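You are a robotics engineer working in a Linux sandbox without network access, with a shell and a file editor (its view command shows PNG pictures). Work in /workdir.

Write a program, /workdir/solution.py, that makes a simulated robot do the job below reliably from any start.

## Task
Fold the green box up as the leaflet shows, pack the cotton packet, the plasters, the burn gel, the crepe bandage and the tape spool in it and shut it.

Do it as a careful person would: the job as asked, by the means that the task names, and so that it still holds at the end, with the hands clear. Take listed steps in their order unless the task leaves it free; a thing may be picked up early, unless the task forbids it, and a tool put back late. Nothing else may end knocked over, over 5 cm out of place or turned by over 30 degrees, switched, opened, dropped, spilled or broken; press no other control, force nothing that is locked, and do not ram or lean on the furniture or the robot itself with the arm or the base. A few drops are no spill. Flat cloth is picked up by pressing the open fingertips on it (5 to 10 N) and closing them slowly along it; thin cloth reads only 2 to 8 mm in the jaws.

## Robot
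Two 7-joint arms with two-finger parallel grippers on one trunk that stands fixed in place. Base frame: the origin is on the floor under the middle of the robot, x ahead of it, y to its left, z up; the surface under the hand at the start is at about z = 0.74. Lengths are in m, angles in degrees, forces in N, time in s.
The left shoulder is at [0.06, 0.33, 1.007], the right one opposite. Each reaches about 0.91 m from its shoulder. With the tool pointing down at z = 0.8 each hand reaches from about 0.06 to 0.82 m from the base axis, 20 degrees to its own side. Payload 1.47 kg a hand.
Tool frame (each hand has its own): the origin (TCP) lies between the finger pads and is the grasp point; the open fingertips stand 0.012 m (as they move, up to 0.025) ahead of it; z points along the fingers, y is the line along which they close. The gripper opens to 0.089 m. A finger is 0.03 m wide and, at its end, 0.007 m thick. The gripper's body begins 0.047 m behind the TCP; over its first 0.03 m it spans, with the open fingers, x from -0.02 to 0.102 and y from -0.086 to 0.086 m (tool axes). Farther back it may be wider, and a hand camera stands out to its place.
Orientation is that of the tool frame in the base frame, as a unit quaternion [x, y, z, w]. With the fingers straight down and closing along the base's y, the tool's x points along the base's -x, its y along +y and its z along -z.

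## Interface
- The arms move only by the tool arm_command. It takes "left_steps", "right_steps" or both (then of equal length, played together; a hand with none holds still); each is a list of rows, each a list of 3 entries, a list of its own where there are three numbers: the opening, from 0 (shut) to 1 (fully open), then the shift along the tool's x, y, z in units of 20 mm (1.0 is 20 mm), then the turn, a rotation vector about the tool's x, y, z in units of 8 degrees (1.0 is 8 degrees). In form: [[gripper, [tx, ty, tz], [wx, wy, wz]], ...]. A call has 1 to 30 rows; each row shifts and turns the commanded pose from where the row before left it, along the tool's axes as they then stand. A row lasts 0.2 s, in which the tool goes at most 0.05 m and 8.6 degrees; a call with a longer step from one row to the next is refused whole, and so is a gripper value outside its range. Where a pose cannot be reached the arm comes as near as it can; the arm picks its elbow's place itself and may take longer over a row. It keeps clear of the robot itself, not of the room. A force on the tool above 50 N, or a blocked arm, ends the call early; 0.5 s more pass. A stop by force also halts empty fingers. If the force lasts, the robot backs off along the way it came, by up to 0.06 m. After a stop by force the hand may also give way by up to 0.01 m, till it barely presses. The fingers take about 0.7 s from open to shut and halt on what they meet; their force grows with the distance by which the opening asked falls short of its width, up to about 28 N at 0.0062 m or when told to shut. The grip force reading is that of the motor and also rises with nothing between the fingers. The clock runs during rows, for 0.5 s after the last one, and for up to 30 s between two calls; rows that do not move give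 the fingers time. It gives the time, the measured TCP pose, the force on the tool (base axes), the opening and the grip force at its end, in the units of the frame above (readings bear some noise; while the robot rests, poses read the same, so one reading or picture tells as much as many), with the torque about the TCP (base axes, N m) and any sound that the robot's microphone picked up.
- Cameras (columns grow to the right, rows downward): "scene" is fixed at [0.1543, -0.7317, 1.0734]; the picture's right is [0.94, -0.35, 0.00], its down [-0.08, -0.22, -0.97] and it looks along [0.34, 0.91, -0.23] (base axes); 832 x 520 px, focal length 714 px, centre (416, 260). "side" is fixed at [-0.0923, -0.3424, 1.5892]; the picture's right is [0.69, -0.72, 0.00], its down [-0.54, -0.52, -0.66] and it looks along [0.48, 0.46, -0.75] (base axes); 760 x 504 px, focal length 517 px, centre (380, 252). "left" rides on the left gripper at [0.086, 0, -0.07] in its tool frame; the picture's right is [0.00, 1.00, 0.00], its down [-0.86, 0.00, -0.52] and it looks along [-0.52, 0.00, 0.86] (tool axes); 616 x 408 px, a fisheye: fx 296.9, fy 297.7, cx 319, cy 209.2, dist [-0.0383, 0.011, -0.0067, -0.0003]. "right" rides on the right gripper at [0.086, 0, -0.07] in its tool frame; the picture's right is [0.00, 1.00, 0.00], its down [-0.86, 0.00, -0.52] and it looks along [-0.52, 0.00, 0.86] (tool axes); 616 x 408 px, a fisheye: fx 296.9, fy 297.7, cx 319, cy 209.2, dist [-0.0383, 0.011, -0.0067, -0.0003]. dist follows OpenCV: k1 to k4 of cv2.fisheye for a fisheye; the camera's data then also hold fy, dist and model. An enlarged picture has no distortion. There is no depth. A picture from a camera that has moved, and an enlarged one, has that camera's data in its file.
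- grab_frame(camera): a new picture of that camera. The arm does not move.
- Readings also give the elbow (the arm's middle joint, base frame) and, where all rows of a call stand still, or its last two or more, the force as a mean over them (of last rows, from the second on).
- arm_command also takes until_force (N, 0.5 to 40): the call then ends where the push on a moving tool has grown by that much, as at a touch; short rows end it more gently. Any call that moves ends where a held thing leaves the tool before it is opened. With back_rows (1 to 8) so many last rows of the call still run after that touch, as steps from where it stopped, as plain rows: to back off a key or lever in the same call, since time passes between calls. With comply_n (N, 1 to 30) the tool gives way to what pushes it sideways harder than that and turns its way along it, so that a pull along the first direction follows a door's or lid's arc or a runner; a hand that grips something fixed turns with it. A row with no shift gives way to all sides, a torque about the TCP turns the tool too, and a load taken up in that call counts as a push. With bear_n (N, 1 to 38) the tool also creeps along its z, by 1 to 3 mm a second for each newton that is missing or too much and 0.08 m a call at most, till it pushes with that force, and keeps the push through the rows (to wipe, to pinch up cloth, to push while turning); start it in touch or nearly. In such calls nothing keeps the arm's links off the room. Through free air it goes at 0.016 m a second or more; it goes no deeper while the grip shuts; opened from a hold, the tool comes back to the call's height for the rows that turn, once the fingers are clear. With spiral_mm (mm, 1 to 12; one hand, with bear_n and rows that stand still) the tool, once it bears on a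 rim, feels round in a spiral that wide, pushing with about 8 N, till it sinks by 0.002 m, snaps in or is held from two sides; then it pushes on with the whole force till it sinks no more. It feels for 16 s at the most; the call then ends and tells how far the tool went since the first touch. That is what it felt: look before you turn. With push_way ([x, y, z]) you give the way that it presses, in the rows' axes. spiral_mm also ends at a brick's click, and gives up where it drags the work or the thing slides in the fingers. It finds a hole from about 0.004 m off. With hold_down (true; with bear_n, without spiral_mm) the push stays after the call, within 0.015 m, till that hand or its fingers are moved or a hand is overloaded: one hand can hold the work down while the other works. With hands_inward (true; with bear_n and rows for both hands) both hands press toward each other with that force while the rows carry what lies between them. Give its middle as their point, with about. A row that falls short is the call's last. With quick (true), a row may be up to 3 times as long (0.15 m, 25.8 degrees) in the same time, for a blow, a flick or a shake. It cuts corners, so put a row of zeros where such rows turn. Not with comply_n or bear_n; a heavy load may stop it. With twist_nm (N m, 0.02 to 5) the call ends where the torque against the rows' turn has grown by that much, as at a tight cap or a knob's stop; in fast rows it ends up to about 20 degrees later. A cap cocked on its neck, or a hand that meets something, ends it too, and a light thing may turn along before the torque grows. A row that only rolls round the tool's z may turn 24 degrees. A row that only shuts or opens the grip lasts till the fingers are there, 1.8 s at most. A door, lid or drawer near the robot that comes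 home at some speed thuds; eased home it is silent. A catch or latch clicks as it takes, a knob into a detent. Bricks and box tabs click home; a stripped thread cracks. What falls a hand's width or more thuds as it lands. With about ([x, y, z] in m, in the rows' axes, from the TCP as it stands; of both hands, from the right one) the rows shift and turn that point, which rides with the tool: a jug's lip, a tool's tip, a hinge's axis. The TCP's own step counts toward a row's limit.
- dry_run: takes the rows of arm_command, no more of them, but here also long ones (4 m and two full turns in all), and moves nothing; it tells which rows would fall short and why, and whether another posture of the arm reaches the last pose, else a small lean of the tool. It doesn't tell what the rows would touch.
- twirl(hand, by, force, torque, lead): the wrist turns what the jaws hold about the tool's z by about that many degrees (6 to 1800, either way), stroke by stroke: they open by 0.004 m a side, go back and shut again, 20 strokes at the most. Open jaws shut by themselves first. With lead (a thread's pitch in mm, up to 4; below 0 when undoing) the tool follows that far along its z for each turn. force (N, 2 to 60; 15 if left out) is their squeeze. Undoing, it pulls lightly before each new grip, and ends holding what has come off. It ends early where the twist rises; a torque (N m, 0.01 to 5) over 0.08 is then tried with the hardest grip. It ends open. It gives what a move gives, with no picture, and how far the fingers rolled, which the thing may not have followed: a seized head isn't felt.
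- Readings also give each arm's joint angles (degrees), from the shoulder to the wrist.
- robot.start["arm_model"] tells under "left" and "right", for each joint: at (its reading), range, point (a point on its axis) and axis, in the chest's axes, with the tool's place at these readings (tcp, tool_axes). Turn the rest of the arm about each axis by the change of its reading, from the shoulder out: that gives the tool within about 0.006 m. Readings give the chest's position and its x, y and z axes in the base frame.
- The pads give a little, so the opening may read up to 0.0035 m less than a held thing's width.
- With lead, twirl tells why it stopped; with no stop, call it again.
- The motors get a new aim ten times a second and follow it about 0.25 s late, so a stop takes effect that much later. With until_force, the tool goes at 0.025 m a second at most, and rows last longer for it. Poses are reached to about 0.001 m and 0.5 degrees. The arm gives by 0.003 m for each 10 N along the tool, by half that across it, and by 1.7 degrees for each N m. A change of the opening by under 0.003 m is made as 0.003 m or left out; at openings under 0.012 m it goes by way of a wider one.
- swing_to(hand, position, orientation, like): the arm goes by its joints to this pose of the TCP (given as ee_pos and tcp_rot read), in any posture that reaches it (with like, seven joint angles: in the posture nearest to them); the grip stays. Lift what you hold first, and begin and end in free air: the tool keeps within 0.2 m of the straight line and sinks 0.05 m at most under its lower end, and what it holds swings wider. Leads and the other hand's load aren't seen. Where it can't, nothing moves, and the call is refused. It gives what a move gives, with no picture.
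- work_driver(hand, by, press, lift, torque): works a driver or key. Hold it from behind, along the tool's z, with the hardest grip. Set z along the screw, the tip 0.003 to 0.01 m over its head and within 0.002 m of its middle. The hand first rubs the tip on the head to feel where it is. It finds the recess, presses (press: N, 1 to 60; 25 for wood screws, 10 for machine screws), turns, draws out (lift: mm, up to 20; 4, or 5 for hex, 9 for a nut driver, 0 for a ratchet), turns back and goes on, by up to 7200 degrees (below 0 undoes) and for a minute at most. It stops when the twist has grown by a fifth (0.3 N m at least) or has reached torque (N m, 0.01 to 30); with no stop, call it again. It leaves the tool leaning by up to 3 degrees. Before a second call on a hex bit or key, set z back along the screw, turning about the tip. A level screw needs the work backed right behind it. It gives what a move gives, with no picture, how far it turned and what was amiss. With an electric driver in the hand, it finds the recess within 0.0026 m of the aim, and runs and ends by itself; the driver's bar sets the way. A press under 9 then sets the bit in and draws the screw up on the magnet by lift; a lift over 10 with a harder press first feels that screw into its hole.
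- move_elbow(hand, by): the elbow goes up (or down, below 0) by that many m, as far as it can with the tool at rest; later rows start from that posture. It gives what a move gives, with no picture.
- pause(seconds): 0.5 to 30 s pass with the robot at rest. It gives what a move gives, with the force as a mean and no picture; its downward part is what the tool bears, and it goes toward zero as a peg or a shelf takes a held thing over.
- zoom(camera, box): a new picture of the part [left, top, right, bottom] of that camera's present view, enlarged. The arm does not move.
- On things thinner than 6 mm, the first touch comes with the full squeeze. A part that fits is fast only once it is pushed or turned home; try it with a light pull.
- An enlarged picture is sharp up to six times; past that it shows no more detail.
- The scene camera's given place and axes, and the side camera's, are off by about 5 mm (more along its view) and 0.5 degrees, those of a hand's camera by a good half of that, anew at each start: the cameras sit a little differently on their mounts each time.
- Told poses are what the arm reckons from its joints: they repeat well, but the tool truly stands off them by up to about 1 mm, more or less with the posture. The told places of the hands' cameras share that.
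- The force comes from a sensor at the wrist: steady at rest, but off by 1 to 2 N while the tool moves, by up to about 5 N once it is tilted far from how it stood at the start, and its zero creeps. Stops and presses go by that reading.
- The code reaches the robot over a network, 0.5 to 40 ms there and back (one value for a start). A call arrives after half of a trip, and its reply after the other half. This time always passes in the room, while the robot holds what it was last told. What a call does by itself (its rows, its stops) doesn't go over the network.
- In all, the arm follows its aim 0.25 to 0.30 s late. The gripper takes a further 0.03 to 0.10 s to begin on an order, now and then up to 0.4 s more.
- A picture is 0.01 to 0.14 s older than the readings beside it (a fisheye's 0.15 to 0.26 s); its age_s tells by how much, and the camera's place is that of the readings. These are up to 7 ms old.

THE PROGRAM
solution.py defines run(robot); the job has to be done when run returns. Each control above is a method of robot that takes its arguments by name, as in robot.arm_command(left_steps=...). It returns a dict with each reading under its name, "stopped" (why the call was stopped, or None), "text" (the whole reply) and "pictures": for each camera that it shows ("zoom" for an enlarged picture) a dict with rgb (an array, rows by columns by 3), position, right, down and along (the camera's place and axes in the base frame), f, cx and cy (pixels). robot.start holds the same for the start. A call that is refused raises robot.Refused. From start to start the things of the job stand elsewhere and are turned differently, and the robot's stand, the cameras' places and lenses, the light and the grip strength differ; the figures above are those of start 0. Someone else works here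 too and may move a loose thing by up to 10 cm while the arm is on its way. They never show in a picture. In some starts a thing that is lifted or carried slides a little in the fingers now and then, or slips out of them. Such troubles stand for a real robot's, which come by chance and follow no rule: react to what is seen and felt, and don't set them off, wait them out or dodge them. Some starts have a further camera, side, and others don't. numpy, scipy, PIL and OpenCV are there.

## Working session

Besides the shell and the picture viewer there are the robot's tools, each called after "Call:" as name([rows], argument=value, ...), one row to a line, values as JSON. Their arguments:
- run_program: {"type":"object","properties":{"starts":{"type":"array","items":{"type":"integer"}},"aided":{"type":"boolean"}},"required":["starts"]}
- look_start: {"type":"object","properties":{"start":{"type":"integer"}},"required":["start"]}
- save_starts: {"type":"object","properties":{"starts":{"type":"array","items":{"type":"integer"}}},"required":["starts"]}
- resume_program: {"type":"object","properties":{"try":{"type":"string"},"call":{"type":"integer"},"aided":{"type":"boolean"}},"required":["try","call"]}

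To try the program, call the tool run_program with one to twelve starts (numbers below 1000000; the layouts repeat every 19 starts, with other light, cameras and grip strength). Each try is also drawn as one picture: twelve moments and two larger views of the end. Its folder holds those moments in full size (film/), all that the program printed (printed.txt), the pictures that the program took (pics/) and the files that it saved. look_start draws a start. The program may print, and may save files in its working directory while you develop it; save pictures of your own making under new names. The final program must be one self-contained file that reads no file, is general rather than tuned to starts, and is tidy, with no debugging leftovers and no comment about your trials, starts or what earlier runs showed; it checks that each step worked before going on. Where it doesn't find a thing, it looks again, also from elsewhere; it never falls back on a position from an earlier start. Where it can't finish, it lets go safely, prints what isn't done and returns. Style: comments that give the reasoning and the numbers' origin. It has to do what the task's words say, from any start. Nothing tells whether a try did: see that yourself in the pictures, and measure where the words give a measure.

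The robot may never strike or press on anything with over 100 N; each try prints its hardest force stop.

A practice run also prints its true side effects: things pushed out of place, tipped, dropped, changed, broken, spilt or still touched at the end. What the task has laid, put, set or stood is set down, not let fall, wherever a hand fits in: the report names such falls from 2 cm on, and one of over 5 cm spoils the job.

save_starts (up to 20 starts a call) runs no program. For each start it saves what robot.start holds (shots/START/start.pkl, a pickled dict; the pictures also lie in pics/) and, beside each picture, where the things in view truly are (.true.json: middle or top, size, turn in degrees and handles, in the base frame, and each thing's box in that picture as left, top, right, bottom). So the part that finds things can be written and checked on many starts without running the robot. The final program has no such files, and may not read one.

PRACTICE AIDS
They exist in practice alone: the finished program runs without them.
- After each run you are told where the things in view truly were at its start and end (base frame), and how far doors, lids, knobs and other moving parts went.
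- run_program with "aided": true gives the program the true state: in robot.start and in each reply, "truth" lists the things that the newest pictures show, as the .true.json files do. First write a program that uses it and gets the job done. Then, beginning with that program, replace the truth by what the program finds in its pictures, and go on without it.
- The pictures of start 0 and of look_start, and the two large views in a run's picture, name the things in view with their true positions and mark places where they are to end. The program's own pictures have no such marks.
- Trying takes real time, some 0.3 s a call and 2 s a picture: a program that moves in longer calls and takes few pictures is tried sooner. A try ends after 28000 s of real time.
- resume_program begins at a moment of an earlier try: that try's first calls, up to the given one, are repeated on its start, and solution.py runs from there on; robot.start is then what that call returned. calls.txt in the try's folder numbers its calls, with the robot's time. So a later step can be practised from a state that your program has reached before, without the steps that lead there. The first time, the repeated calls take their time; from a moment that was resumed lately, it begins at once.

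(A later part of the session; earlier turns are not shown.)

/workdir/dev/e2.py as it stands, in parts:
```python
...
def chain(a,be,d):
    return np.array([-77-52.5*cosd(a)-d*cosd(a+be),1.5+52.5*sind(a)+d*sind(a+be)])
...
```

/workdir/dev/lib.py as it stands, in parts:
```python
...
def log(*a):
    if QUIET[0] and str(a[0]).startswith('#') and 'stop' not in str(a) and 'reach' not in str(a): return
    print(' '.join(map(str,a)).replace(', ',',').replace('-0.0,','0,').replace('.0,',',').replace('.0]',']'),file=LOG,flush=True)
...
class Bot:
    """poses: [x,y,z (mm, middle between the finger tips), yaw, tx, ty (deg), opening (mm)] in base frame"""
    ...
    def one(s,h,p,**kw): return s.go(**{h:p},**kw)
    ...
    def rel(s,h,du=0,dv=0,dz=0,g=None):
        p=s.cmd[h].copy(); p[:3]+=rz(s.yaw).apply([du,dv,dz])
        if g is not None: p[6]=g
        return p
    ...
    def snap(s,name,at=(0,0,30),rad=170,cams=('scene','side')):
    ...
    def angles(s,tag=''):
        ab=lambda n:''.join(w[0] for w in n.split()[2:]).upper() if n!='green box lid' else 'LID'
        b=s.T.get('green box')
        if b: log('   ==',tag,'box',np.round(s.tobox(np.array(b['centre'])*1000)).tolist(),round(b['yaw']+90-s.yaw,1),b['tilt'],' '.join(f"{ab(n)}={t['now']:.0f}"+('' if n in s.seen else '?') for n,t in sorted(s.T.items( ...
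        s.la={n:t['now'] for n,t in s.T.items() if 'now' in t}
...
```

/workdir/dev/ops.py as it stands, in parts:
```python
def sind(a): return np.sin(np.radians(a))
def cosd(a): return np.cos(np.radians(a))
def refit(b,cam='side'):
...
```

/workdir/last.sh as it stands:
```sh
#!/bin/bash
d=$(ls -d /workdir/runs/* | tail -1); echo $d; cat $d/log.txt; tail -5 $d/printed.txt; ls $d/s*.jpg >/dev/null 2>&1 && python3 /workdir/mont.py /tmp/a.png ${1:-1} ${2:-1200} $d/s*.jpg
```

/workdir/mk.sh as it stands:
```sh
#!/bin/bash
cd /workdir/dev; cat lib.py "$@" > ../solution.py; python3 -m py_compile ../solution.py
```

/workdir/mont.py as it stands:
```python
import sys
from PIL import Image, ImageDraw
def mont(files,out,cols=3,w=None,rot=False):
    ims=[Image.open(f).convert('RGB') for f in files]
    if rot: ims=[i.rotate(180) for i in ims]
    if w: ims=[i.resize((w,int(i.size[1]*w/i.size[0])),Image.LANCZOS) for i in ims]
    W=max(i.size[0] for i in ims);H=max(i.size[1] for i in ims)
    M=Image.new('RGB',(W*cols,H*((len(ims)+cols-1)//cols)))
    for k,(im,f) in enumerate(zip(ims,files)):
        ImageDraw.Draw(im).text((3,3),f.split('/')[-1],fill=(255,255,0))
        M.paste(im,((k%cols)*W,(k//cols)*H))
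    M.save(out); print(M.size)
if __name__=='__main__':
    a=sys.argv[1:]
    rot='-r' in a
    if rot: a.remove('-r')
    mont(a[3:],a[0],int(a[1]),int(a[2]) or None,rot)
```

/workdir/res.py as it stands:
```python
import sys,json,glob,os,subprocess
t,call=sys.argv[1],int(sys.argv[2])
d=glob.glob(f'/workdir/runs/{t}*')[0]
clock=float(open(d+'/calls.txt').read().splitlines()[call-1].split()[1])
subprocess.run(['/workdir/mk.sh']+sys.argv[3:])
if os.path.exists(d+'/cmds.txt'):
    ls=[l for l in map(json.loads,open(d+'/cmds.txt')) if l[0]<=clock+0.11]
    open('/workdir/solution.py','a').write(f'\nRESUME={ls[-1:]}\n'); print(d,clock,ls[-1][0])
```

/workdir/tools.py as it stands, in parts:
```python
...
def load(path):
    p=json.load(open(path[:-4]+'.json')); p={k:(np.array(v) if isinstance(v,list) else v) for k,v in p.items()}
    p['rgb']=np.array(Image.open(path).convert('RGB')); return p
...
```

```bash
cd /workdir && ./last.sh 1 1200 | tail -42
```

```text
#34 wait L[1.5,38.5,7.1] F[-1.3,4.7,24.9] R[-0.5,-45.3,23.7] F[0.3,-6.3,5.6]
#35  t=73.9 R[-1,-102.7,67.6] F[0.2,0,-0.6] g30.3/0.0  
   == rel box [1,5,1] 0.0 0 LBE=-33 LFE=-33 LS=92 RBE=-29 RFE=-29 RS=91
#36  t=74.8 L[1.7,38.7,32.2] F[-0.2,-0.1,0.2] g0.0/20.7  
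frame [417,204,740] -13.7
hold left 40 [30.7,30.2,7.1] [-0.7,-1.3,18.1]
CLEARANCE  9
   ==  box [1,0,1] -0.3 0 RFE=164 RS=84
CLEARANCE  10
   == rel box [1,0,1] -0.3 0 LBE=-33 LFE=-33 LS=92 RBE=-29? RFE=90 RS=84
frame [417.2,204.4,740] -13.9
hold right 48 [30.7,-29.4,7.7] [0.4,-0.9,18.4]
   ==  box [1,1,1] -0.1 0 LFE=164 LS=86
   == rel box [1,1,1] -0.1 0 LBE=-33? LFE=90 LS=85 RBE=-29 RFE=90 RS=84
frame [417.2,205,740] -13.7
#54 square t=106.3 L[0.5,112,29.8] F[0.6,2.5,-0.1] g88.8/0.1 R[0.2,-112.2,29.5] F[-0.7,-1.4,0.2] g88.8/0.0  
   ==  box [1,0,2] -0.3 0 LS=92 RS=92
#55  t=107.1 L[1.1,125.8,29.8] F[-0.3,0.2,0] g88.5/0.0 R[-0.9,-125.4,29.8] F[-0.3,-0.3,0.1] g88.8/0.1  
   == sq box [1,0,2] -0.3 0 LBE=-33 LFE=89 LS=92 RBE=-29 RFE=89 RS=92
frame [417.6,205,740] -13.5
hold left 59 [56.4,25.3,7.7] [-1.8,0.5,24.8]
lift 0 True 32 96 [-8.1,-1.8,2.4]
   ==  box [3,0,1] 0.5 0 FW=13 IW=14 WT=19
   ==  box [3,0,1] 0.5 0 FW=0 IW=-0 WT=4
lift 0 True 26 98 [-6.7,-0.7,0.9]
   ==  box [3,0,1] 0.5 0 FW=11 IW=12 WT=17
#73  t=130.2 R[-113.3,-11.1,63.7] F[-5,-2.2,0.8] g88.8/0.2 err[-4.6,-1.1,-0.1,0.5]  
   ==  box [3,0,1] 0.5 0 FW=20 IW=14 WT=22
#74  t=131.4 R[-92.5,-11,76.6] F[-3.2,0.7,0.9] g88.8/0.3 err[-2.7,-1,0.5,0.3]  
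   ==  box [3,0,1] 0.5 0 FW=24 WT=40
#75  t=132.8 R[-66,-10.7,87.3] F[-3.2,0.7,0.8] g88.8/0.1 err[-2.4,-0.7,0.2,0.1]  
   ==  box [3,0,1] 0.5 0 FW=33 IW=13 WT=55
#76  t=134.1 R[-35.4,-10.6,90.5] F[-2.7,0.2,0.2] g88.8/0.1  
   ==  box [3,0,1] 0.5 0 FW=45 IW=12 WT=70
CLEARANCE  12
#77  t=135.2 R[-15.8,-10.5,78.9] F[-1.5,0.3,1.2] g70.8/1.1  
   ==  box [3,0,1] 0.5 0 FW=60 IW=11 WT=87
   == hook box [3,0,1] 0.5 0 FW=60 IW=11 LBE=-33 LFE=89 LS=92 RBE=-29? RFE=89 RS=92 WT=87
#80 wait L[58.3,25.6,7.5] F[2.1,0.3,24.3] R[-16,-10.6,78.8] F[-1.4,0.2,1.1]
#81  t=143.2 R[-132,-10.6,86.4] F[0,0.2,0] g88.5/0.0  
   == rel box [3,0,1] 0.5 0 FW=31 IW=2 LBE=-33 LFE=89 LS=92 RBE=-29? RFE=89 RS=92 WT=49
(1200, 386)
```

```bash
cd /workdir && cat > dev/e3.py <<'E'
def roll(b):
    P=b.P
    def I(u,z,lean,g): return P(u,0,z,yaw=90,lu=-lean,g=g,at=(0,-g/2,0))
    def A(a,be,l,g,o):
        u,z=chain(a,be,44)+o*np.array([-sind(a+be),-cosd(a+be)]); return I(u,z,l,g)
    b.one(R,[b.rel(R,dz=25),I(-145,110,5,20),I(-145,70,8,20)])
    for w in ((45,58,15,30,12),(60,66,20,45,9),(72,78,20,55,6),(82,92,20,55,4)):
        b.one(R,A(*w),v=50,w=20); b.angles()
    def C(t,l,slack=0,d=39):
        u,z=-69.7+d*sind(t)-1.5*cosd(t),54+d*cosd(t)+1.5*sind(t)
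        return I(u,z,l,(u+78.5+slack)/cosd(l))
    for w in ((100,18,3),(115,12,1),(130,6),(145,0),(160,0),(172,0),(180,0)):
        b.one(R,C(*w),v=25,w=15); b.angles()
        if w[0] in (115,160): b.snap('roll',at=(-60,0,40),rad=130)
    b.one(R,I(-70,15,0,7)); b.angles()
    b.one(R,I(-70,15,0,7)); b.angles()
    b.one(R,b.rel(R,g=40)); b.angles()
    b.one(R,b.rel(R,dz=70)); b.snap('done',at=(-60,0,40),rad=130)
def run(robot):
    b=Bot(robot); refit(b); roll(b)
E
python3 res.py 029 81 ops.py e2.py e3.py
```

```text
/workdir/runs/029_start0 143.2 143.2
```

Call:
resume_program(try="029_start0", call=81, aided=true)

```text
start 0: the program crashed; ended at 146 s after 3 calls; force stops 0; side effects: aid box is still touched; aid box inner is still touched; picture: runs/030_start0/film.png
truly, at the start (base frame, m): green box middle [0.381, 0.213, 0.741], turned -107.0 degrees; cotton packet middle [0.455, -0.082, 0.761], turned -82.0 degrees; green box inside top [0.383, 0.213, 0.743], turned -107.0 degrees; plasters middle [0.373, -0.172, 0.759], turned -96.0 degrees; burn gel middle [0.265, -0.123, 0.76], turned -86.0 degrees; crepe bandage middle [0.455, -0.178, 0.761], turned -90.0 degrees; tape spool middle [0.358, -0.074, 0.758], turned -90.0 degrees; goods board middle [0.363, -0.124, 0.744], turned -90.0 degrees; green box back wall middle [0.48, 0.183, 0.741], turned to -0.0 degrees (shut 90.0, open 0.0); green box left side middle [0.418, 0.331, 0.741], turned to 0.0 degrees (shut 90.0, open 0.0); green box front wall middle [0.283, 0.244, 0.741], turned to -0.0 degrees (shut 90.0, open 0.0); green box right side middle [0.345, 0.095, 0.741], turned to 0.0 degrees (shut 90.0, open 0.0); green box left back ear middle [0.516, 0.3, 0.741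], turned to 0.0 degrees (shut 90.0, open 0.0); green box right back ear middle [0.443, 0.065, 0.741], turned to 0.0 degrees (shut 90.0, open 0.0); green box wall top middle [0.254, 0.253, 0.741], turned to -0.0 degrees (shut 90.0, open 0.0); green box right lid wing middle [0.544, 0.045, 0.741], turned to 0.0 degrees (shut 90.0, open 0.0)
truly, at the end (base frame, m): green box middle [0.42, 0.204, 0.741], turned -103.0 degrees; cotton packet middle [0.455, -0.082, 0.761], turned -82.0 degrees; green box inside top [0.422, 0.204, 0.743], turned -103.0 degrees; plasters middle [0.373, -0.172, 0.759], turned -96.0 degrees; burn gel middle [0.265, -0.123, 0.76], turned -86.0 degrees; crepe bandage middle [0.455, -0.178, 0.761], turned -90.0 degrees; tape spool middle [0.358, -0.074, 0.758], turned -90.0 degrees; green box inner wall middle [0.303, 0.231, 0.806], turned to 1.5 degrees (shut 90.0, open 0.0); green box back wall middle [0.521, 0.18, 0.741], turned to 0.0 degrees (shut 90.0, open 0.0); green box wall top middle [0.304, 0.231, 0.777], turned to 50.6 degrees (shut 90.0, open 0.0); green box left back ear middle [0.541, 0.29, 0.769], turned to -33.0 degrees (shut 90.0, open 0.0); green box left side middle [0.442, 0.297, 0.768], turned to 91.9 degrees (shut 90.0, open 0.0); green box front wall middle [0.325, 0.226, 0.757], turned to 36.7 degrees (shut 90.0, open 0.0); green box right front ear middle [0.334, 0.156, 0.767], turned to 89.4 degrees (shut 90.0, open 0.0); green box left front ear middle [0.364, 0.285, 0.767], turned to 89.1 degrees (shut 90.0, open 0.0); green box right side middle [0.398, 0.111, 0.768], turned to 91.7 degrees (shut 90.0, open 0.0)
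truly, parts that move: green box back wall turns from 90 (shut) to 0 (open) degrees: -0 at the start, -0 to 0.1 on the way, 0 at the end; green box left side turns from 90 (shut) to 0 (open) degrees: 0 at the start, 0 to 156.1 on the way, 91.9 at the end; green box front wall turns from 90 (shut) to 0 (open) degrees: -0 at the start, -0 to 60.2 on the way, 36.7 at the end; green box right side turns from 90 (shut) to 0 (open) degrees: 0 at the start, 0 to 154 on the way, 91.7 at the end; green box left back ear turns from 90 (shut) to 0 (open) degrees: 0 at the start, -62.6 to 0 on the way, -33 at the end; green box right back ear turns from 90 (shut) to 0 (open) degrees: 0 at the start, -55.9 to 0 on the way, -29.1 at the end; green box wall top turns from 90 (shut) to 0 (open) degrees: -0 at the start, -0 to 87.7 on the way, 50.6 at the end; green box right lid wing turns from 90 (shut) to 0 (open) degrees: 0 at the start, 0 to 0 on the way, 0 at the end
Traceback (most recent call last):
  File "solution.py", line 298, in run
    b=Bot(robot); refit(b); roll(b)
                            ~~~~^^^
  File "solution.py", line 286, in roll
    b.one(R,A(*w),v=50,w=20); b.angles()
    ~~~~~^^^^^^^^^^^^^^^^^^^
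  File "solution.py", line 105, in one
    def one(s,h,p,**kw): return s.go(**{h:p},**kw)
                                ~~~~^^^^^^^^^^^^^^
  File "solution.py", line 98, in go
    if any('out of reach' in k for k in s.s): raise Stop('reach')
                                              ^^^^^^^^^^^^^^^^^^^
<run_path>.Stop: reach
```

```bash
cd /workdir && ./last.sh 1 1200 | tail -52
```

```text
/workdir/runs/030_start0
frame [420.2,204,740] -13.0
#2  t=144.7 L[55.8,25.4,7.5] F[2.3,0.1,24] g0.0/21.9 R[-154.4,-1.5,67.8] F[-0.8,0,-0.9] g20.4/0.1 err[0.5,-1.5,-0.8,0.2]  
#3  t=145.6 R[-147.1,-0.5,72.6] F[-0.8,0.2,-0.6] g26.4/0.1 err[-16.7,-0.5,-7.7,4.6]  {'right hand out of reach,approached as far as the arm can': 'row 2 (row 2: the arm would meet the other arm; short by 0.008 m and 2.0 degrees)'}
                                ~~~~^^^^^^^^^^^^^^
  File "solution.py", line 98, in go
    if any('out of reach' in k for k in s.s): raise Stop('reach')
                                              ^^^^^^^^^^^^^^^^^^^
<run_path>.Stop: reach
```

View /tmp/a.png

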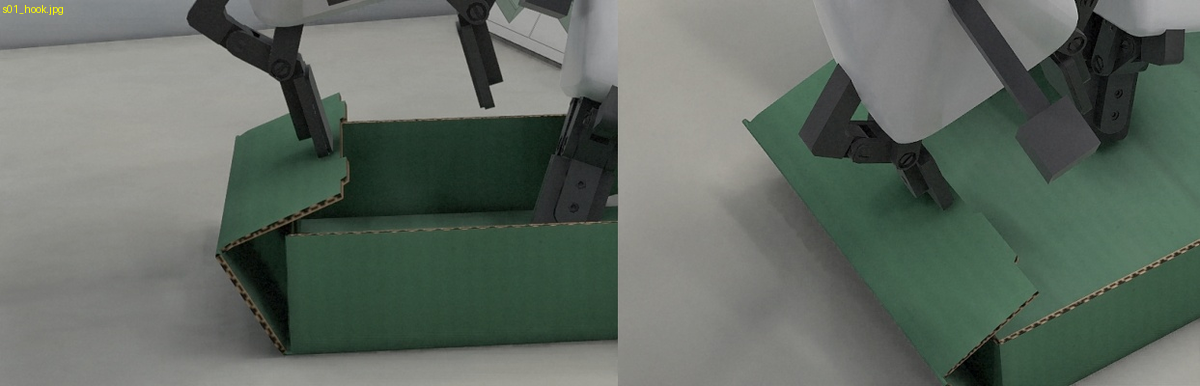

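```bash
cd /workdir && python3 - <<'E'
s=open('dev/e3.py').read()
s=s.replace("def I(u,z,lean,g): return P(u,0,z,yaw=90,lu=-lean,g=g,at=(0,-g/2,0))","def I(u,z,lean,g): return P(u,0,z,yaw=90,lu=-lean,lv=np.interp(u,[-110,-45],[-10,0]),g=g,at=(0,-g/2,0))\n    log(b.s['left_elbow'],b.s['left_joint angles'])")
s=s.replace("I(-145,110,5,20),I(-145,70,8,20)","I(-142,110,0,20),I(-142,70,0,20)").replace("(45,58,15,30,12),(60,66,20,45,9),(72,78,20,55,6)","(45,58,5,30,12),(60,66,10,45,9),(72,78,15,55,6)")
open('dev/e3.py','w').write(s)
import pickle,numpy as np
for i in range(19):
    s=pickle.load(open(f'shots/{i}/start.pkl','rb')); print(i,s['chest position'],np.round(s['chest axes'][0],3),s['left_ee_pos'],s['right_ee_pos'],s['left_elbow'])
E
python3 res.py 029 81 ops.py e2.py e3.py
```

```text
0 [0.0, -0.0, 1.0071] [1. 0. 0.] [0.4102, 0.2142, 1.0824] [0.5639, -0.2489, 0.9786] [0.032, 0.4079, 1.293]
1 [0.0, -0.0002, 1.007] [1. 0. 0.] [0.4083, 0.2178, 1.0694] [0.4213, -0.1905, 1.0314] [0.0139, 0.3821, 1.2972]
2 [0.0, -0.0002, 1.0071] [1. 0. 0.] [0.4407, 0.1401, 1.0158] [0.4529, -0.2562, 0.9857] [0.0659, 0.3401, 1.3038]
3 [-0.0001, -0.0, 1.0069] [1. 0. 0.] [0.4077, 0.2189, 1.0364] [0.4662, -0.217, 0.9727] [0.0141, 0.3841, 1.296]
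4 [0.0, 0.0001, 1.0071] [1. 0. 0.] [0.438, 0.1492, 0.9938] [0.4238, -0.1858, 1.0263] [0.0641, 0.3421, 1.3041]
5 [-0.0001, 0.0, 1.007] [1. 0. 0.] [0.4375, 0.1493, 1.0538] [0.4211, -0.1924, 1.0781] [0.0589, 0.347, 1.304]
6 [0.0001, 0.0001, 1.0069] [1. 0. 0.] [0.4453, 0.1263, 1.0346] [0.4289, -0.1751, 1.0274] [0.073, 0.333, 1.304]
7 [-0.0001, -0.0, 1.0069] [1. 0. 0.] [0.5566, 0.2158, 0.9762] [0.4136, -0.2074, 1.0788] [0.203, 0.4529, 1.237]
8 [0.0, -0.0001, 1.0072] [1. 0. 0.] [0.4236, 0.1861, 1.0105] [0.5898, -0.2441, 0.9865] [0.039, 0.364, 1.302]
9 [0.0001, 0.0001, 1.0071] [1. 0. 0.] [0.4189, 0.1955, 1.0607] [0.4282, -0.2394, 1.0009] [0.0299, 0.3711, 1.3]
10 [-0.0001, 0.0001, 1.0069] [1. 0. 0.] [0.44, 0.1425, 1.0641] [0.4217, -0.1906, 1.0093] [0.0651, 0.3479, 1.304]
11 [-0.0001, 0.0001, 1.0071] [1. 0. 0.] [0.3774, 0.1043, 1.0716] [0.4042, -0.225, 1.0811] [0.0371, 0.3611, 1.3021]
12 [0.0002, 0.0, 1.007] [1. 0. 0.] [0.4454, 0.1257, 0.9932] [0.4043, -0.2254, 1.0561] [0.0771, 0.3299, 1.3042]
13 [0.0001, -0.0001, 1.0071] [1. 0. 0.] [0.4359, 0.1563, 1.021] [0.5973, -0.2164, 0.9883] [0.0568, 0.349, 1.3039]
14 [0.0, 0.0001, 1.0071] [1. 0. 0.] [0.4503, 0.1057, 1.0355] [0.421, -0.1927, 1.0296] [0.08, 0.317, 1.304]
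15 [0.0001, 0.0001, 1.0069] [1. 0. 0.] [0.4401, 0.1421, 1.0058] [0.3558, -0.1637, 0.973] [0.0659, 0.34, 1.304]
16 [0.0, -0.0001, 1.0071] [1. 0. 0.] [0.4379, 0.1486, 1.0589] [0.4303, -0.1703, 1.0401] [0.059, 0.3461, 1.3039]
17 [0.0001, -0.0001, 1.0071] [1. 0. 0.] [0.4038, 0.2264, 1.048] [0.4391, -0.1482, 1.0598] [0.0077, 0.387, 1.2951]
18 [-0.0, 0.0, 1.0069] [1. 0. 0.] [0.4455, 0.1249, 1.0051] [0.3861, -0.2549, 1.0618] [0.076, 0.3311, 1.304]
/workdir/runs/029_start0 143.2 143.2
```

Call:
resume_program(try="029_start0", call=81, aided=true)

```text
start 0: the program ran to its end; ended at 165 s after 26 calls; force stops 0; side effects: aid box is still touched; picture: runs/031_start0/film.png
truly, at the start (base frame, m): green box middle [0.381, 0.213, 0.741], turned -107.0 degrees; cotton packet middle [0.455, -0.082, 0.761], turned -82.0 degrees; green box inside top [0.383, 0.213, 0.743], turned -107.0 degrees; plasters middle [0.373, -0.172, 0.759], turned -96.0 degrees; burn gel middle [0.265, -0.123, 0.76], turned -86.0 degrees; crepe bandage middle [0.455, -0.178, 0.761], turned -90.0 degrees; tape spool middle [0.358, -0.074, 0.758], turned -90.0 degrees; goods board middle [0.363, -0.124, 0.744], turned -90.0 degrees; green box back wall middle [0.48, 0.183, 0.741], turned to -0.0 degrees (shut 90.0, open 0.0); green box left side middle [0.418, 0.331, 0.741], turned to 0.0 degrees (shut 90.0, open 0.0); green box front wall middle [0.283, 0.244, 0.741], turned to -0.0 degrees (shut 90.0, open 0.0); green box right side middle [0.345, 0.095, 0.741], turned to 0.0 degrees (shut 90.0, open 0.0); green box left back ear middle [0.516, 0.3, 0.741], turned to 0.0 degrees (shut 90.0, open 0.0); green box right back ear middle [0.443, 0.065, 0.741],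 turned to 0.0 degrees (shut 90.0, open 0.0); green box wall top middle [0.254, 0.253, 0.741], turned to -0.0 degrees (shut 90.0, open 0.0); green box right lid wing middle [0.544, 0.045, 0.741], turned to 0.0 degrees (shut 90.0, open 0.0)
truly, at the end (base frame, m): green box middle [0.42, 0.204, 0.741], turned -103.0 degrees; cotton packet middle [0.455, -0.082, 0.761], turned -82.0 degrees; green box inside top [0.422, 0.204, 0.743], turned -103.0 degrees; plasters middle [0.373, -0.172, 0.759], turned -96.0 degrees; burn gel middle [0.265, -0.123, 0.76], turned -86.0 degrees; crepe bandage middle [0.455, -0.178, 0.761], turned -90.0 degrees; tape spool middle [0.358, -0.074, 0.758], turned -90.0 degrees; green box inner wall middle [0.335, 0.224, 0.805], turned to 35.0 degrees (shut 90.0, open 0.0); green box back wall middle [0.521, 0.18, 0.741], turned to 0.1 degrees (shut 90.0, open 0.0); green box wall top middle [0.314, 0.229, 0.786], turned to 56.0 degrees (shut 90.0, open 0.0); green box left back ear middle [0.541, 0.291, 0.768], turned to -33.0 degrees (shut 90.0, open 0.0); green box front wall middle [0.329, 0.225, 0.762], turned to 50.5 degrees (shut 90.0, open 0.0); green box left side middle [0.442, 0.297, 0.768], turned to 91.4 degrees (shut 90.0, open 0.0); green box right front ear middle [0.334, 0.156, 0.767], turned to 89.3 degrees (shut 90.0, open 0.0); green box left front ear middle [0.364, 0.286, 0.767], turned to 89.1 degrees (shut 90.0, open 0.0); green box right side middle [0.398, 0.111, 0.768], turned to 91.4 degrees (shut 90.0, open 0.0)
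truly, parts that move: green box back wall turns from 90 (shut) to 0 (open) degrees: -0 at the start, -0 to 0.1 on the way, 0.1 at the end; green box left side turns from 90 (shut) to 0 (open) degrees: 0 at the start, 0 to 91.9 on the way, 91.4 at the end; green box front wall turns from 90 (shut) to 0 (open) degrees: -0 at the start, -0 to 89.8 on the way, 50.5 at the end; green box right side turns from 90 (shut) to 0 (open) degrees: 0 at the start, 0 to 91.7 on the way, 91.4 at the end; green box left back ear turns from 90 (shut) to 0 (open) degrees: 0 at the start, -33 to 0 on the way, -33 at the end; green box right back ear turns from 90 (shut) to 0 (open) degrees: 0 at the start, 0 to 0 on the way, 0 at the end; green box wall top turns from 90 (shut) to 0 (open) degrees: -0 at the start, -0 to 98.1 on the way, 56 at the end; green box right lid wing turns from 90 (shut) to 0 (open) degrees: 0 at the start, 0 to 0 on the way, 0 at the end
```

```bash
cd /workdir && ./last.sh 1 1200 | tail -52
```

```text
/workdir/runs/031_start0
frame [420.2,204,740] -13.0
[0.249,0.336,1.2369] [-6.3,29.6,16.1,112.4,5.7,61,-8.4]
#2  t=144.7 L[55.8,25.4,7.4] F[2,0.4,24.6] g0.0/21.9 R[-153,0,70.9] F[-1.4,0.4,1.6] g20.4/0.1  
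#3  t=145.8 R[-130.9,-0.5,82.4] F[-0.7,-0.4,-0.4] g30.0/0.1  
   ==  box [0,0,1] 0.0 0 FW=39 IW=3 LBE=-33 LFE=89 LS=92 RFE=89 RS=92 WT=60
#4  t=147.1 R[-107,-0.4,84.2] F[-1.3,0.7,-0.5] g44.4/0.1  
   ==  box [0,0,1] 0.0 0 FW=55 IW=4 WT=67
#5  t=148.3 R[-84.3,-0.8,71.3] F[-1.7,0,0] g55.2/0.0  
   ==  box [0,0,1] 0.0 0 FW=64 IW=6 WT=79
#6  t=149.4 R[-67.4,0,52.8] F[-1.8,0.7,0.7] g55.2/0.0  
   ==  box [0,0,1] 0.0 0 FW=74 IW=7 WT=90
#7  t=151.3 R[-59.1,0.2,43.5] F[-4.8,-1.5,5.5] g53.1/3.2 err[-2.9,0.2,3,0.1]  
   ==  box [0,0,1] 0.0 0 FW=79 IW=12 WT=94
#8  t=153.0 R[-60,0.8,38.9] F[-5,-2.9,8.6] g48.3/4.3 err[-3.4,0.8,4.9,0.2]  
   ==  box [0,0,1] 0.0 0 FW=80 IW=36 WT=80
   == roll box [0,0,1] 0.0 0 FW=80 IW=36 LBE=-33 LFE=89 LS=92 RFE=89 RS=92 WT=80
#13  t=155.2 L[56.1,25.6,8.4] F[-0.1,0.6,2.6] g0.0/22.1 R[-59.5,-0.6,28.9] F[-1.2,0.2,0] g39.9/3.4 stopped in row 3 (right hand): the held thing left the tool 
#14  t=156.1 L[56.2,25.5,7.5] F[3.3,1.3,24] g0.0/22.1 err[9.4,0.4,11.7,1.5] R[-59.3,-0.5,28.9] F[-1.9,-2.3,1.8] g39.6/3.3  
   ==  box [1,0,1] 0.0 0 FW=86 IW=48 WT=83
#15  t=157.3 R[-61.7,0.6,25.1] F[-1.8,-1.7,3.8] g32.1/2.4 err[0.6,0.6,2.2,0.5]  
   ==  box [1,0,1] 0.0 0 FW=90 IW=47 WT=95
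#16  t=158.2 R[-66.9,1.2,22.3] F[-2.1,-0.8,6.4] g21.9/3.9 err[-0.2,1.2,4.5,0.4]  
   ==  box [1,0,1] 0.0 0 IW=60 WT=98
   == roll box [1,0,1] 0.0 0 FW=90 IW=60 LBE=-33 LFE=90 LS=91 RFE=90 RS=91 WT=98
#19  t=159.6 R[-67.8,1.4,22] F[1.5,-0.3,9.9] g20.7/15.8 err[2.8,1.4,6.4,0.6]  
   ==  box [1,0,1] 0.0 0 FW=89 IW=63 WT=97
#20  t=160.9 R[-67.9,1.5,22.3] F[3.2,-0.9,11.9] g20.7/27.4 err[5.4,1.5,7.3,0.7]  
   ==  box [1,0,1] 0.0 0 
#21  t=161.6 R[-68,1.5,22.5] F[3.4,-0.4,11.5] g20.7/27.1 err[5.5,1.5,7.5,0.8]  
   ==  box [1,0,1] 0.0 0 
#22  t=162.4 R[-68,1.5,22.5] F[3.2,-1.1,12] g20.7/27.1 err[5.5,1.5,7.5,0.8]  
   ==  box [1,0,1] 0.0 0 
#23  t=163.9 R[-72,0.2,15.3] F[2.3,1.1,1] g40.8/1.5 err[1.5,0.2,0.3,0.1]  
   ==  box [1,0,1] 0.0 0 IW=59 WT=97
#24  t=164.9 R[-72.8,-0.1,84.3] F[0.3,0,-0.5] g39.9/0.1  
   == done box [0,0,1] 0.0 0 FW=50 IW=35 LBE=-33 LFE=89 LS=91 RFE=89 RS=91 WT=56
(1200, 1158)
```

View /tmp/a.png

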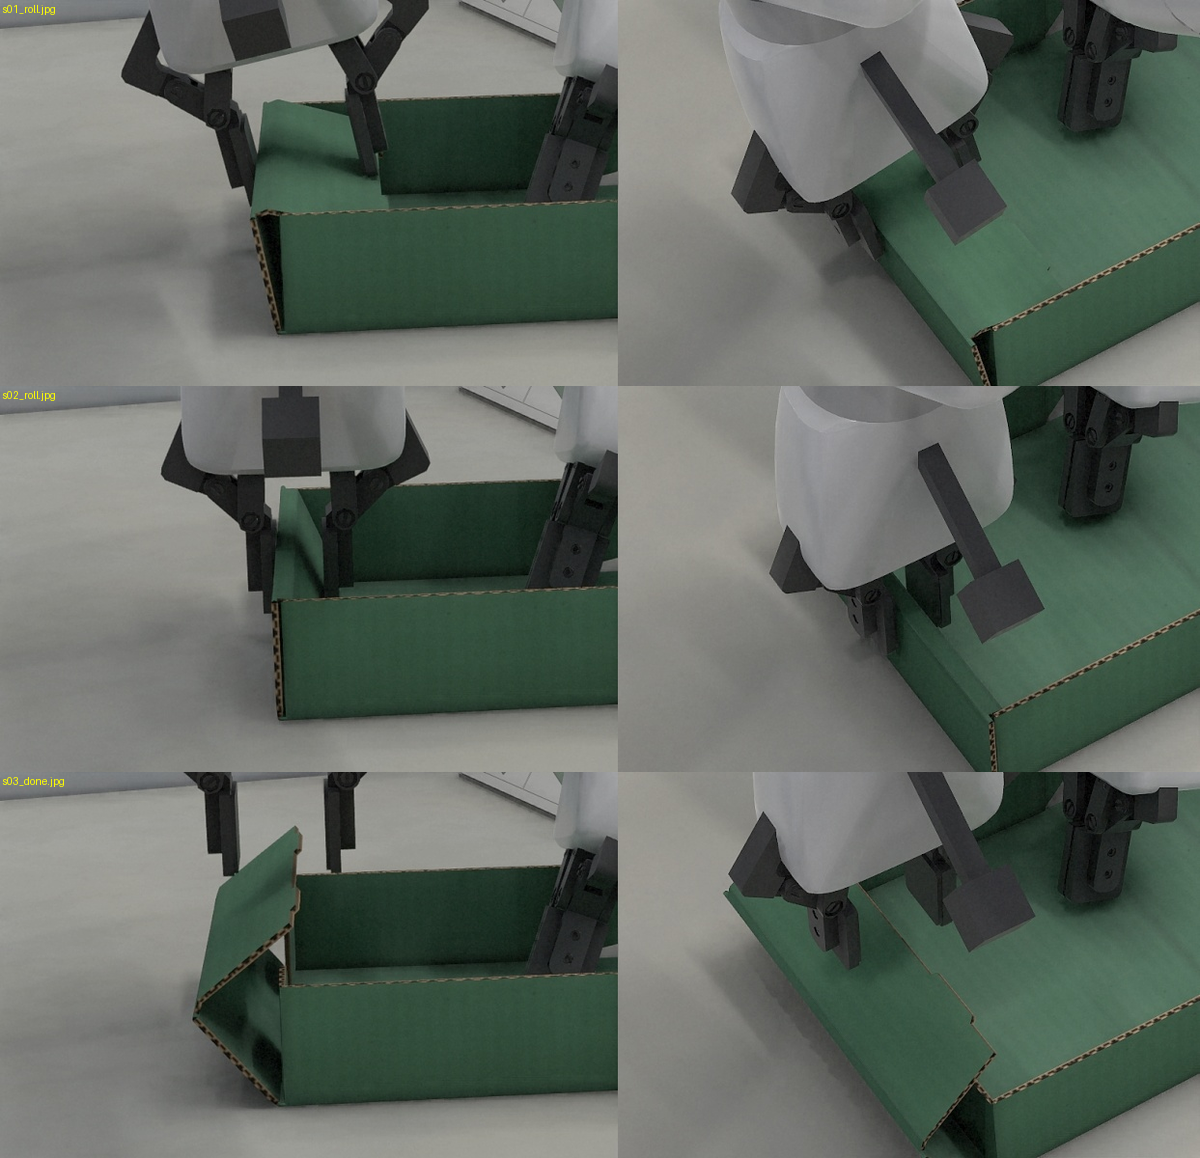

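```bash
cd /workdir && cat > dev/e3.py <<'E'
def roll(b):
    P=b.P
    def I(u,z,lean,g): return P(u,0,z,yaw=90,lu=-lean,lv=np.interp(u,[-110,-45],[-10,0]),g=g,at=(0,-g/2,0))
    def A(a,be,l,g,o):
        u,z=chain(a,be,46)+o*np.array([-sind(a+be),-cosd(a+be)]); return I(u,z,l,g)
    b.one(R,[b.rel(R,dz=25),I(-144,110,0,20),I(-144,70,0,20)])
    b.one(R,[A(*w) for w in ((45,58,5,30,12),(62,66,10,45,9),(76,76,15,55,6),(87,88,20,55,4))],v=50,w=20); b.angles()
    def C(t,l,d,slack=0):
        u,z=-69.7+d*sind(t)-1.5*cosd(t),54+d*cosd(t)+1.5*sind(t)
        g=(u+78.5+slack)/cosd(l) if l>0 else (u+78.5+slack)*cosd(l)-(54-z)*sind(l)
        return P(u,0,z,yaw=90,lu=-l,g=g,at=(0,-g/2,0))
    for w in ((100,18,36,3),(115,10,35,1),(130,0,34),(145,-6,33),(158,-9,33),(168,-5,32),(176,-1,32),(180,0,32,-2)):
        b.one(R,C(*w),v=25,w=15); b.angles()
    b.snap('roll',at=(-60,0,40),rad=130)
    b.one(R,b.rel(R,dz=-4)); b.angles()
    b.one(R,b.rel(R,g=40)); b.angles()
    b.one(R,b.rel(R,dz=70)); b.snap('done',at=(-60,0,40),rad=130)
def run(robot):
    b=Bot(robot); refit(b); roll(b)
E
python3 res.py 029 81 ops.py e2.py e3.py
```

```text
/workdir/runs/029_start0 143.2 143.2
```

Call:
resume_program(try="029_start0", call=81, aided=true)

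```text
start 0: the program ran to its end; ended at 161 s after 20 calls; force stops 0; side effects: aid box is still touched; picture: runs/032_start0/film.png
truly, at the start (base frame, m): green box middle [0.381, 0.213, 0.741], turned -107.0 degrees; cotton packet middle [0.455, -0.082, 0.761], turned -82.0 degrees; green box inside top [0.383, 0.213, 0.743], turned -107.0 degrees; plasters middle [0.373, -0.172, 0.759], turned -96.0 degrees; burn gel middle [0.265, -0.123, 0.76], turned -86.0 degrees; crepe bandage middle [0.455, -0.178, 0.761], turned -90.0 degrees; tape spool middle [0.358, -0.074, 0.758], turned -90.0 degrees; goods board middle [0.363, -0.124, 0.744], turned -90.0 degrees; green box back wall middle [0.48, 0.183, 0.741], turned to -0.0 degrees (shut 90.0, open 0.0); green box left side middle [0.418, 0.331, 0.741], turned to 0.0 degrees (shut 90.0, open 0.0); green box front wall middle [0.283, 0.244, 0.741], turned to -0.0 degrees (shut 90.0, open 0.0); green box right side middle [0.345, 0.095, 0.741], turned to 0.0 degrees (shut 90.0, open 0.0); green box left back ear middle [0.516, 0.3, 0.741], turned to 0.0 degrees (shut 90.0, open 0.0); green box right back ear middle [0.443, 0.065, 0.741], turned to 0.0 degrees (shut 90.0, open 0.0); green box wall top middle [0.254, 0.253, 0.741], turned to -0.0 degrees (shut 90.0, open 0.0); green box right lid wing middle [0.544, 0.045, 0.741], turned to 0.0 degrees (shut 90.0, open 0.0)
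truly, at the end (base frame, m): green box middle [0.42, 0.204, 0.741], turned -103.0 degrees; cotton packet middle [0.455, -0.082, 0.761], turned -82.0 degrees; green box inside top [0.422, 0.204, 0.743], turned -103.0 degrees; plasters middle [0.373, -0.172, 0.759], turned -96.0 degrees; burn gel middle [0.265, -0.123, 0.76], turned -86.0 degrees; crepe bandage middle [0.455, -0.178, 0.761], turned -90.0 degrees; tape spool middle [0.358, -0.074, 0.758], turned -90.0 degrees; green box inner wall middle [0.335, 0.224, 0.805], turned to 35.8 degrees (shut 90.0, open 0.0); green box back wall middle [0.521, 0.181, 0.741], turned to 0.0 degrees (shut 90.0, open 0.0); green box wall top middle [0.314, 0.229, 0.786], turned to 56.5 degrees (shut 90.0, open 0.0); green box left back ear middle [0.541, 0.291, 0.768], turned to -33.0 degrees (shut 90.0, open 0.0); green box left side middle [0.442, 0.297, 0.768], turned to 91.3 degrees (shut 90.0, open 0.0); green box front wall middle [0.329, 0.225, 0.762], turned to 50.7 degrees (shut 90.0, open 0.0); green box right front ear middle [0.333, 0.156, 0.767], turned to 89.3 degrees (shut 90.0, open 0.0); green box left front ear middle [0.364, 0.286, 0.767], turned to 89.1 degrees (shut 90.0, open 0.0); green box right side middle [0.398, 0.111, 0.768], turned to 91.3 degrees (shut 90.0, open 0.0)
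truly, parts that move: green box back wall turns from 90 (shut) to 0 (open) degrees: -0 at the start, -0 to -0 on the way, 0 at the end; green box left side turns from 90 (shut) to 0 (open) degrees: 0 at the start, 0 to 91.9 on the way, 91.3 at the end; green box front wall turns from 90 (shut) to 0 (open) degrees: -0 at the start, -0 to 89.1 on the way, 50.7 at the end; green box right side turns from 90 (shut) to 0 (open) degrees: 0 at the start, 0 to 91.7 on the way, 91.3 at the end; green box left back ear turns from 90 (shut) to 0 (open) degrees: 0 at the start, -33 to 0 on the way, -33 at the end; green box right back ear turns from 90 (shut) to 0 (open) degrees: 0 at the start, 0 to 0 on the way, 0 at the end; green box wall top turns from 90 (shut) to 0 (open) degrees: -0 at the start, -0 to 98 on the way, 56.5 at the end; green box right lid wing turns from 90 (shut) to 0 (open) degrees: 0 at the start, 0 to 0 on the way, 0 at the end
```

```bash
cd /workdir && ./last.sh 1 1200 | tail -52
```

```text
/workdir/runs/032_start0
frame [420.2,204,740] -13.0
#2  t=144.7 L[55.8,25.4,7.4] F[1.9,0.5,24.6] g0.0/21.9 R[-154.7,-0.4,70.9] F[-1.3,0.9,1.1] g20.4/0.1  
#3  t=148.1 R[-60.3,0.2,52.6] F[-1.4,0.7,0.7] g54.9/0.1  
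   ==  box [0,0,1] 0.0 0 FW=88 IW=6 LBE=-33 LFE=90 LS=92 RFE=90 RS=92 WT=78
#4  t=149.3 R[-58,0.3,46.1] F[-1.2,-3.6,8.4] g50.7/2.5 err[-0.2,0.3,4.6,0.8]  
   ==  box [0,0,1] 0.0 0 IW=16 WT=79
#5  t=150.4 R[-58.8,0.2,38.6] F[-1,-0.5,3.1] g41.7/1.3 err[-0.4,0.2,1.8,0.3]  
   ==  box [0,0,1] 0.0 0 IW=15 LS=91 WT=98
#6  t=151.8 R[-61.2,0.5,35.6] F[-1.8,-1.4,4.4] g36.3/1.5 err[-0.6,0.5,2.3,0.3]  
   ==  box [0,0,1] 0.0 0 IW=27
#7  t=152.9 R[-65.2,0.8,33] F[-1.4,0.7,5.9] g32.7/5.2 err[0.1,0.8,3.5,0.3]  
   ==  box [0,0,1] 0.0 0 IW=39
#8  t=154.4 R[-68.6,0.6,29.1] F[0,0.6,5.2] g27.9/1.7 err[0.7,0.6,3.1,0.1]  
   ==  box [0,0,1] 0.0 0 IW=54
#9  t=155.5 R[-69.9,0.7,27.6] F[0.6,-1.1,6.8] g21.6/8.1 err[1.4,0.7,3.8,0.4]  
   ==  box [0,0,1] 0.0 0 IW=62
#10  t=156.4 R[-69.3,0.8,27.3] F[1.9,-1.2,7.9] g18.9/21.8 err[3.2,0.8,5,0.3]  
   ==  box [0,0,1] 0.0 0 IW=67 WT=94
#11  t=157.2 R[-69.2,0.9,27.3] F[2.5,-2.6,9.2] g18.3/21.6 err[3.2,0.9,5.3,0.5]  
   ==  box [0,0,1] 0.0 0 
   == roll box [0,0,1] 0.0 0 FW=89 IW=67 LBE=-33 LFE=90 LS=91 RFE=90 RS=91 WT=94
#16  t=158.2 R[-69.2,0.9,27.3] F[2.1,-7.1,16] g18.3/20.5 err[3.1,0.9,9.3,0.6]  
   ==  box [0,0,1] 0.0 0 
#17  t=159.5 R[-71.6,0.3,18.4] F[1.9,-0.1,1.4] g39.9/1.2  
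   ==  box [0,0,1] 0.0 0 IW=57 WT=96
#18  t=160.5 R[-73.4,-0.4,87.9] F[-0.7,0.4,-0.4] g39.6/0.1  
   == done box [0,0,1] 0.0 0 FW=51 IW=36 LBE=-33 LFE=89 LS=91 RFE=89 RS=91 WT=56
(1200, 772)
```

```bash
cd /workdir && cat > dev/e4.py <<'E'
def run(robot):
    b=Bot(robot); refit(b); P=b.P
    for u,z,l,g in ((-70,28,-5,16),(-70,30,-5,10),(-70,30,0,8),(-71,30,4,8),(-72,30,8,8),(-72,33,4,8),(-73,33,0,8),(-73,28,0,8)):
        b.one(R,P(u,0,z,yaw=90,lu=-l,g=g),v=25,w=15); b.angles()
    b.snap('roll',at=(-60,0,40),rad=100,cams=('scene','side','left'))
E
python3 res.py 032 90 ops.py e2.py e4.py
```

```text
/workdir/runs/032_start0 155.5 155.5
```

Call:
resume_program(try="032_start0", call=90, aided=true)

```text
start 0: the program ran to its end; ended at 166 s after 14 calls; force stops 0; side effects: aid box is still touched; aid box front is still touched; aid box inner is still touched; picture: runs/033_start0/film.png
truly, at the start (base frame, m): green box middle [0.381, 0.213, 0.741], turned -107.0 degrees; cotton packet middle [0.455, -0.082, 0.761], turned -82.0 degrees; green box inside top [0.383, 0.213, 0.743], turned -107.0 degrees; plasters middle [0.373, -0.172, 0.759], turned -96.0 degrees; burn gel middle [0.265, -0.123, 0.76], turned -86.0 degrees; crepe bandage middle [0.455, -0.178, 0.761], turned -90.0 degrees; tape spool middle [0.358, -0.074, 0.758], turned -90.0 degrees; goods board middle [0.363, -0.124, 0.744], turned -90.0 degrees; green box back wall middle [0.48, 0.183, 0.741], turned to -0.0 degrees (shut 90.0, open 0.0); green box left side middle [0.418, 0.331, 0.741], turned to 0.0 degrees (shut 90.0, open 0.0); green box front wall middle [0.283, 0.244, 0.741], turned to -0.0 degrees (shut 90.0, open 0.0); green box right side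 middle [0.345, 0.095, 0.741], turned to 0.0 degrees (shut 90.0, open 0.0); green box left back ear middle [0.516, 0.3, 0.741], turned to 0.0 degrees (shut 90.0, open 0.0); green box right back ear middle [0.443, 0.065, 0.741], turned to 0.0 degrees (shut 90.0, open 0.0); green box wall top middle [0.254, 0.253, 0.741], turned to -0.0 degrees (shut 90.0, open 0.0); green box right lid wing middle [0.544, 0.045, 0.741], turned to 0.0 degrees (shut 90.0, open 0.0)
truly, at the end (base frame, m): green box middle [0.42, 0.204, 0.741], turned -103.0 degrees; cotton packet middle [0.455, -0.082, 0.761], turned -82.0 degrees; green box inside top [0.422, 0.203, 0.743], turned -103.0 degrees; plasters middle [0.373, -0.172, 0.759], turned -96.0 degrees; burn gel middle [0.265, -0.123, 0.76], turned -86.0 degrees; crepe bandage middle [0.455, -0.178, 0.761], turned -90.0 degrees; tape spool middle [0.358, -0.074, 0.758], turned -90.0 degrees; green box wall top middle [0.348, 0.221, 0.796], turned to 71.4 degrees (shut 90.0, open 0.0); green box inner wall middle [0.354, 0.219, 0.771], turned to 102.3 degrees (shut 90.0, open 0.0); green box front wall middle [0.345, 0.221, 0.768], turned to 89.4 degrees (shut 90.0, open 0.0); green box back wall middle [0.52, 0.181, 0.741], turned to 0.0 degrees (shut 90.0, open 0.0); green box left front ear middle [0.363, 0.285, 0.767], turned to 89.6 degrees (shut 90.0, open 0.0); green box right front ear middle [0.333, 0.156, 0.767], turned to 89.6 degrees (shut 90.0, open 0.0); green box left back ear middle [0.54, 0.291, 0.768], turned to -33.0 degrees (shut 90.0, open 0.0); green box left side middle [0.442, 0.297, 0.768], turned to 91.3 degrees (shut 90.0, open 0.0); green box right side middle [0.398, 0.11, 0.768], turned to 91.3 degrees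 (shut 90.0, open 0.0)
truly, parts that move: green box back wall turns from 90 (shut) to 0 (open) degrees: -0 at the start, -0 to 1.2 on the way, 0 at the end; green box left side turns from 90 (shut) to 0 (open) degrees: 0 at the start, 0 to 91.9 on the way, 91.3 at the end; green box front wall turns from 90 (shut) to 0 (open) degrees: -0 at the start, -0 to 90.5 on the way, 89.4 at the end; green box right side turns from 90 (shut) to 0 (open) degrees: 0 at the start, 0 to 91.7 on the way, 91.3 at the end; green box left back ear turns from 90 (shut) to 0 (open) degrees: 0 at the start, -33 to 0 on the way, -33 at the end; green box right back ear turns from 90 (shut) to 0 (open) degrees: 0 at the start, 0 to 0 on the way, 0 at the end; green box wall top turns from 90 (shut) to 0 (open) degrees: -0 at the start, -0 to 98 on the way, 71.4 at the end; green box right lid wing turns from 90 (shut) to 0 (open) degrees: 0 at the start, 0 to 0 on the way, 0 at the end
```

```bash
cd /workdir && ./last.sh 1 1500 | tail -52
```

```text
/workdir/runs/033_start0
frame [420.2,204.2,740] -13.2
#2  t=156.8 L[55.7,25.5,7.5] F[1.6,0.5,24.8] g0.0/21.6 R[-69,0.3,27.7] F[2,0.2,0.4] g20.7/16.4  
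   ==  box [0,0,2] 0.2 0 FW=90 IW=67 LBE=-33 LFE=90 LS=91 RFE=90 RS=91 WT=93
#3  t=158.1 R[-68.8,0.3,30.5] F[2.4,0.2,1.9] g18.9/22.5  
   ==  box [0,0,3] 0.2 1 BW=1 IW=76 WT=86
#4  t=159.5 R[-71,0.4,30.3] F[-1.7,1.6,0.4] g15.3/27.7  
   ==  box [0,0,2] 0.2 1 FW=89 IW=88 WT=80
#5  t=161.0 R[-71.9,0.2,29.7] F[-2.2,1.8,-0.2] g12.9/15.5  
   ==  box [0,0,2] 0.2 0 IW=100 WT=72
#6  t=162.7 R[-71.8,0.1,29.3] F[1.8,0.8,-0.5] g12.3/14.7  
   ==  box [0,0,1] 0.2 0 IW=102 WT=72
#7  t=163.6 R[-71.8,0,32.4] F[2.8,1.9,-0.4] g12.3/14.9  
   ==  box [0,0,3] 0.2 1 BW=1
#8  t=164.6 R[-72.1,-0.2,31.9] F[3.4,1.8,-0.1] g12.3/14.2  
   ==  box [0,0,3] 0.2 1 
#9  t=165.3 R[-72.6,-0.2,29.8] F[3,-0.3,2.1] g12.3/14.5 err[0.4,-0.2,1.8,0.6]  
   ==  box [0,0,1] 0.2 0 BW=0
   == roll box [0,0,1] 0.2 0 FW=89 IW=102 LBE=-33 LFE=90 LS=91 RFE=90 RS=91 WT=71
(1500, 325)
```

```bash
cd /workdir && cat > dev/e4.py <<'E'
def run(robot):
    b=Bot(robot); refit(b); P=b.P
    for u,z,l,g in ((-70,29,-5,12),(-70,30,0,5),(-72,30,5,2),(-73,29,8,2),(-73,28,0,2),(-73,26,-6,2)):
        b.one(R,P(u,0,z,yaw=90,lu=-l,g=g),v=25,w=15); b.angles()
    b.one(R,b.rel(R,g=40)); b.angles()
    b.one(R,b.rel(R,dz=70)); b.snap('done',at=(-60,0,40),rad=130)
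E
python3 res.py 032 90 ops.py e2.py e4.py
```

```text
/workdir/runs/032_start0 155.5 155.5
```

Call:
resume_program(try="032_start0", call=90, aided=true)

```text
start 0: the program ran to its end; ended at 165 s after 13 calls; force stops 0; side effects: aid box is still touched; picture: runs/034_start0/film.png
truly, at the start (base frame, m): green box middle [0.381, 0.213, 0.741], turned -107.0 degrees; cotton packet middle [0.455, -0.082, 0.761], turned -82.0 degrees; green box inside top [0.383, 0.213, 0.743], turned -107.0 degrees; plasters middle [0.373, -0.172, 0.759], turned -96.0 degrees; burn gel middle [0.265, -0.123, 0.76], turned -86.0 degrees; crepe bandage middle [0.455, -0.178, 0.761], turned -90.0 degrees; tape spool middle [0.358, -0.074, 0.758], turned -90.0 degrees; goods board middle [0.363, -0.124, 0.744], turned -90.0 degrees; green box back wall middle [0.48, 0.183, 0.741], turned to -0.0 degrees (shut 90.0, open 0.0); green box left side middle [0.418, 0.331, 0.741], turned to 0.0 degrees (shut 90.0, open 0.0); green box front wall middle [0.283, 0.244, 0.741], turned to -0.0 degrees (shut 90.0, open 0.0); green box right side middle [0.345, 0.095, 0.741], turned to 0.0 degrees (shut 90.0, open 0.0); green box left back ear middle [0.516, 0.3, 0.741], turned to 0.0 degrees (shut 90.0, open 0.0); green box right back ear middle [0.443, 0.065, 0.741], turned to 0.0 degrees (shut 90.0, open 0.0); green box wall top middle [0.254, 0.253, 0.741], turned to -0.0 degrees (shut 90.0, open 0.0); green box right lid wing middle [0.544, 0.045, 0.741], turned to 0.0 degrees (shut 90.0, open 0.0)
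truly, at the end (base frame, m): green box middle [0.42, 0.204, 0.741], turned -103.0 degrees; cotton packet middle [0.455, -0.082, 0.761], turned -82.0 degrees; green box inside top [0.422, 0.204, 0.743], turned -103.0 degrees; plasters middle [0.373, -0.172, 0.759], turned -96.0 degrees; burn gel middle [0.265, -0.123, 0.76], turned -86.0 degrees; crepe bandage middle [0.455, -0.178, 0.761], turned -90.0 degrees; tape spool middle [0.358, -0.074, 0.758], turned -90.0 degrees; green box back wall middle [0.521, 0.181, 0.741], turned to 0.0 degrees (shut 90.0, open 0.0); green box wall top middle [0.349, 0.221, 0.795], turned to 77.6 degrees (shut 90.0, open 0.0); green box left back ear middle [0.541, 0.291, 0.768], turned to -33.0 degrees (shut 90.0, open 0.0); green box inner wall middle [0.352, 0.22, 0.77], turned to 101.5 degrees (shut 90.0, open 0.0); green box left side middle [0.442, 0.297, 0.768], turned to 91.3 degrees (shut 90.0, open 0.0); green box front wall middle [0.345, 0.222, 0.768], turned to 89.6 degrees (shut 90.0, open 0.0); green box right front ear middle [0.333, 0.156, 0.767], turned to 89.6 degrees (shut 90.0, open 0.0); green box right side middle [0.398, 0.111, 0.768], turned to 91.2 degrees (shut 90.0, open 0.0); green box lid middle [0.616, 0.158, 0.742], turned to -0.0 degrees (shut 90.0, open 0.0)
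truly, parts that move: green box back wall turns from 90 (shut) to 0 (open) degrees: -0 at the start, -0 to 0.6 on the way, 0 at the end; green box left side turns from 90 (shut) to 0 (open) degrees: 0 at the start, 0 to 91.3 on the way, 91.3 at the end; green box front wall turns from 90 (shut) to 0 (open) degrees: -0 at the start, -0 to 90.5 on the way, 89.6 at the end; green box right side turns from 90 (shut) to 0 (open) degrees: 0 at the start, 0 to 91.3 on the way, 91.2 at the end; green box left back ear turns from 90 (shut) to 0 (open) degrees: 0 at the start, -33 to 0 on the way, -33 at the end; green box right back ear turns from 90 (shut) to 0 (open) degrees: 0 at the start, -29.1 to 0 on the way, -29.1 at the end; green box wall top turns from 90 (shut) to 0 (open) degrees: -0 at the start, -0 to 97.2 on the way, 77.6 at the end; green box right lid wing turns from 90 (shut) to 0 (open) degrees: 0 at the start, 0 to 0 on the way, 0 at the end
```

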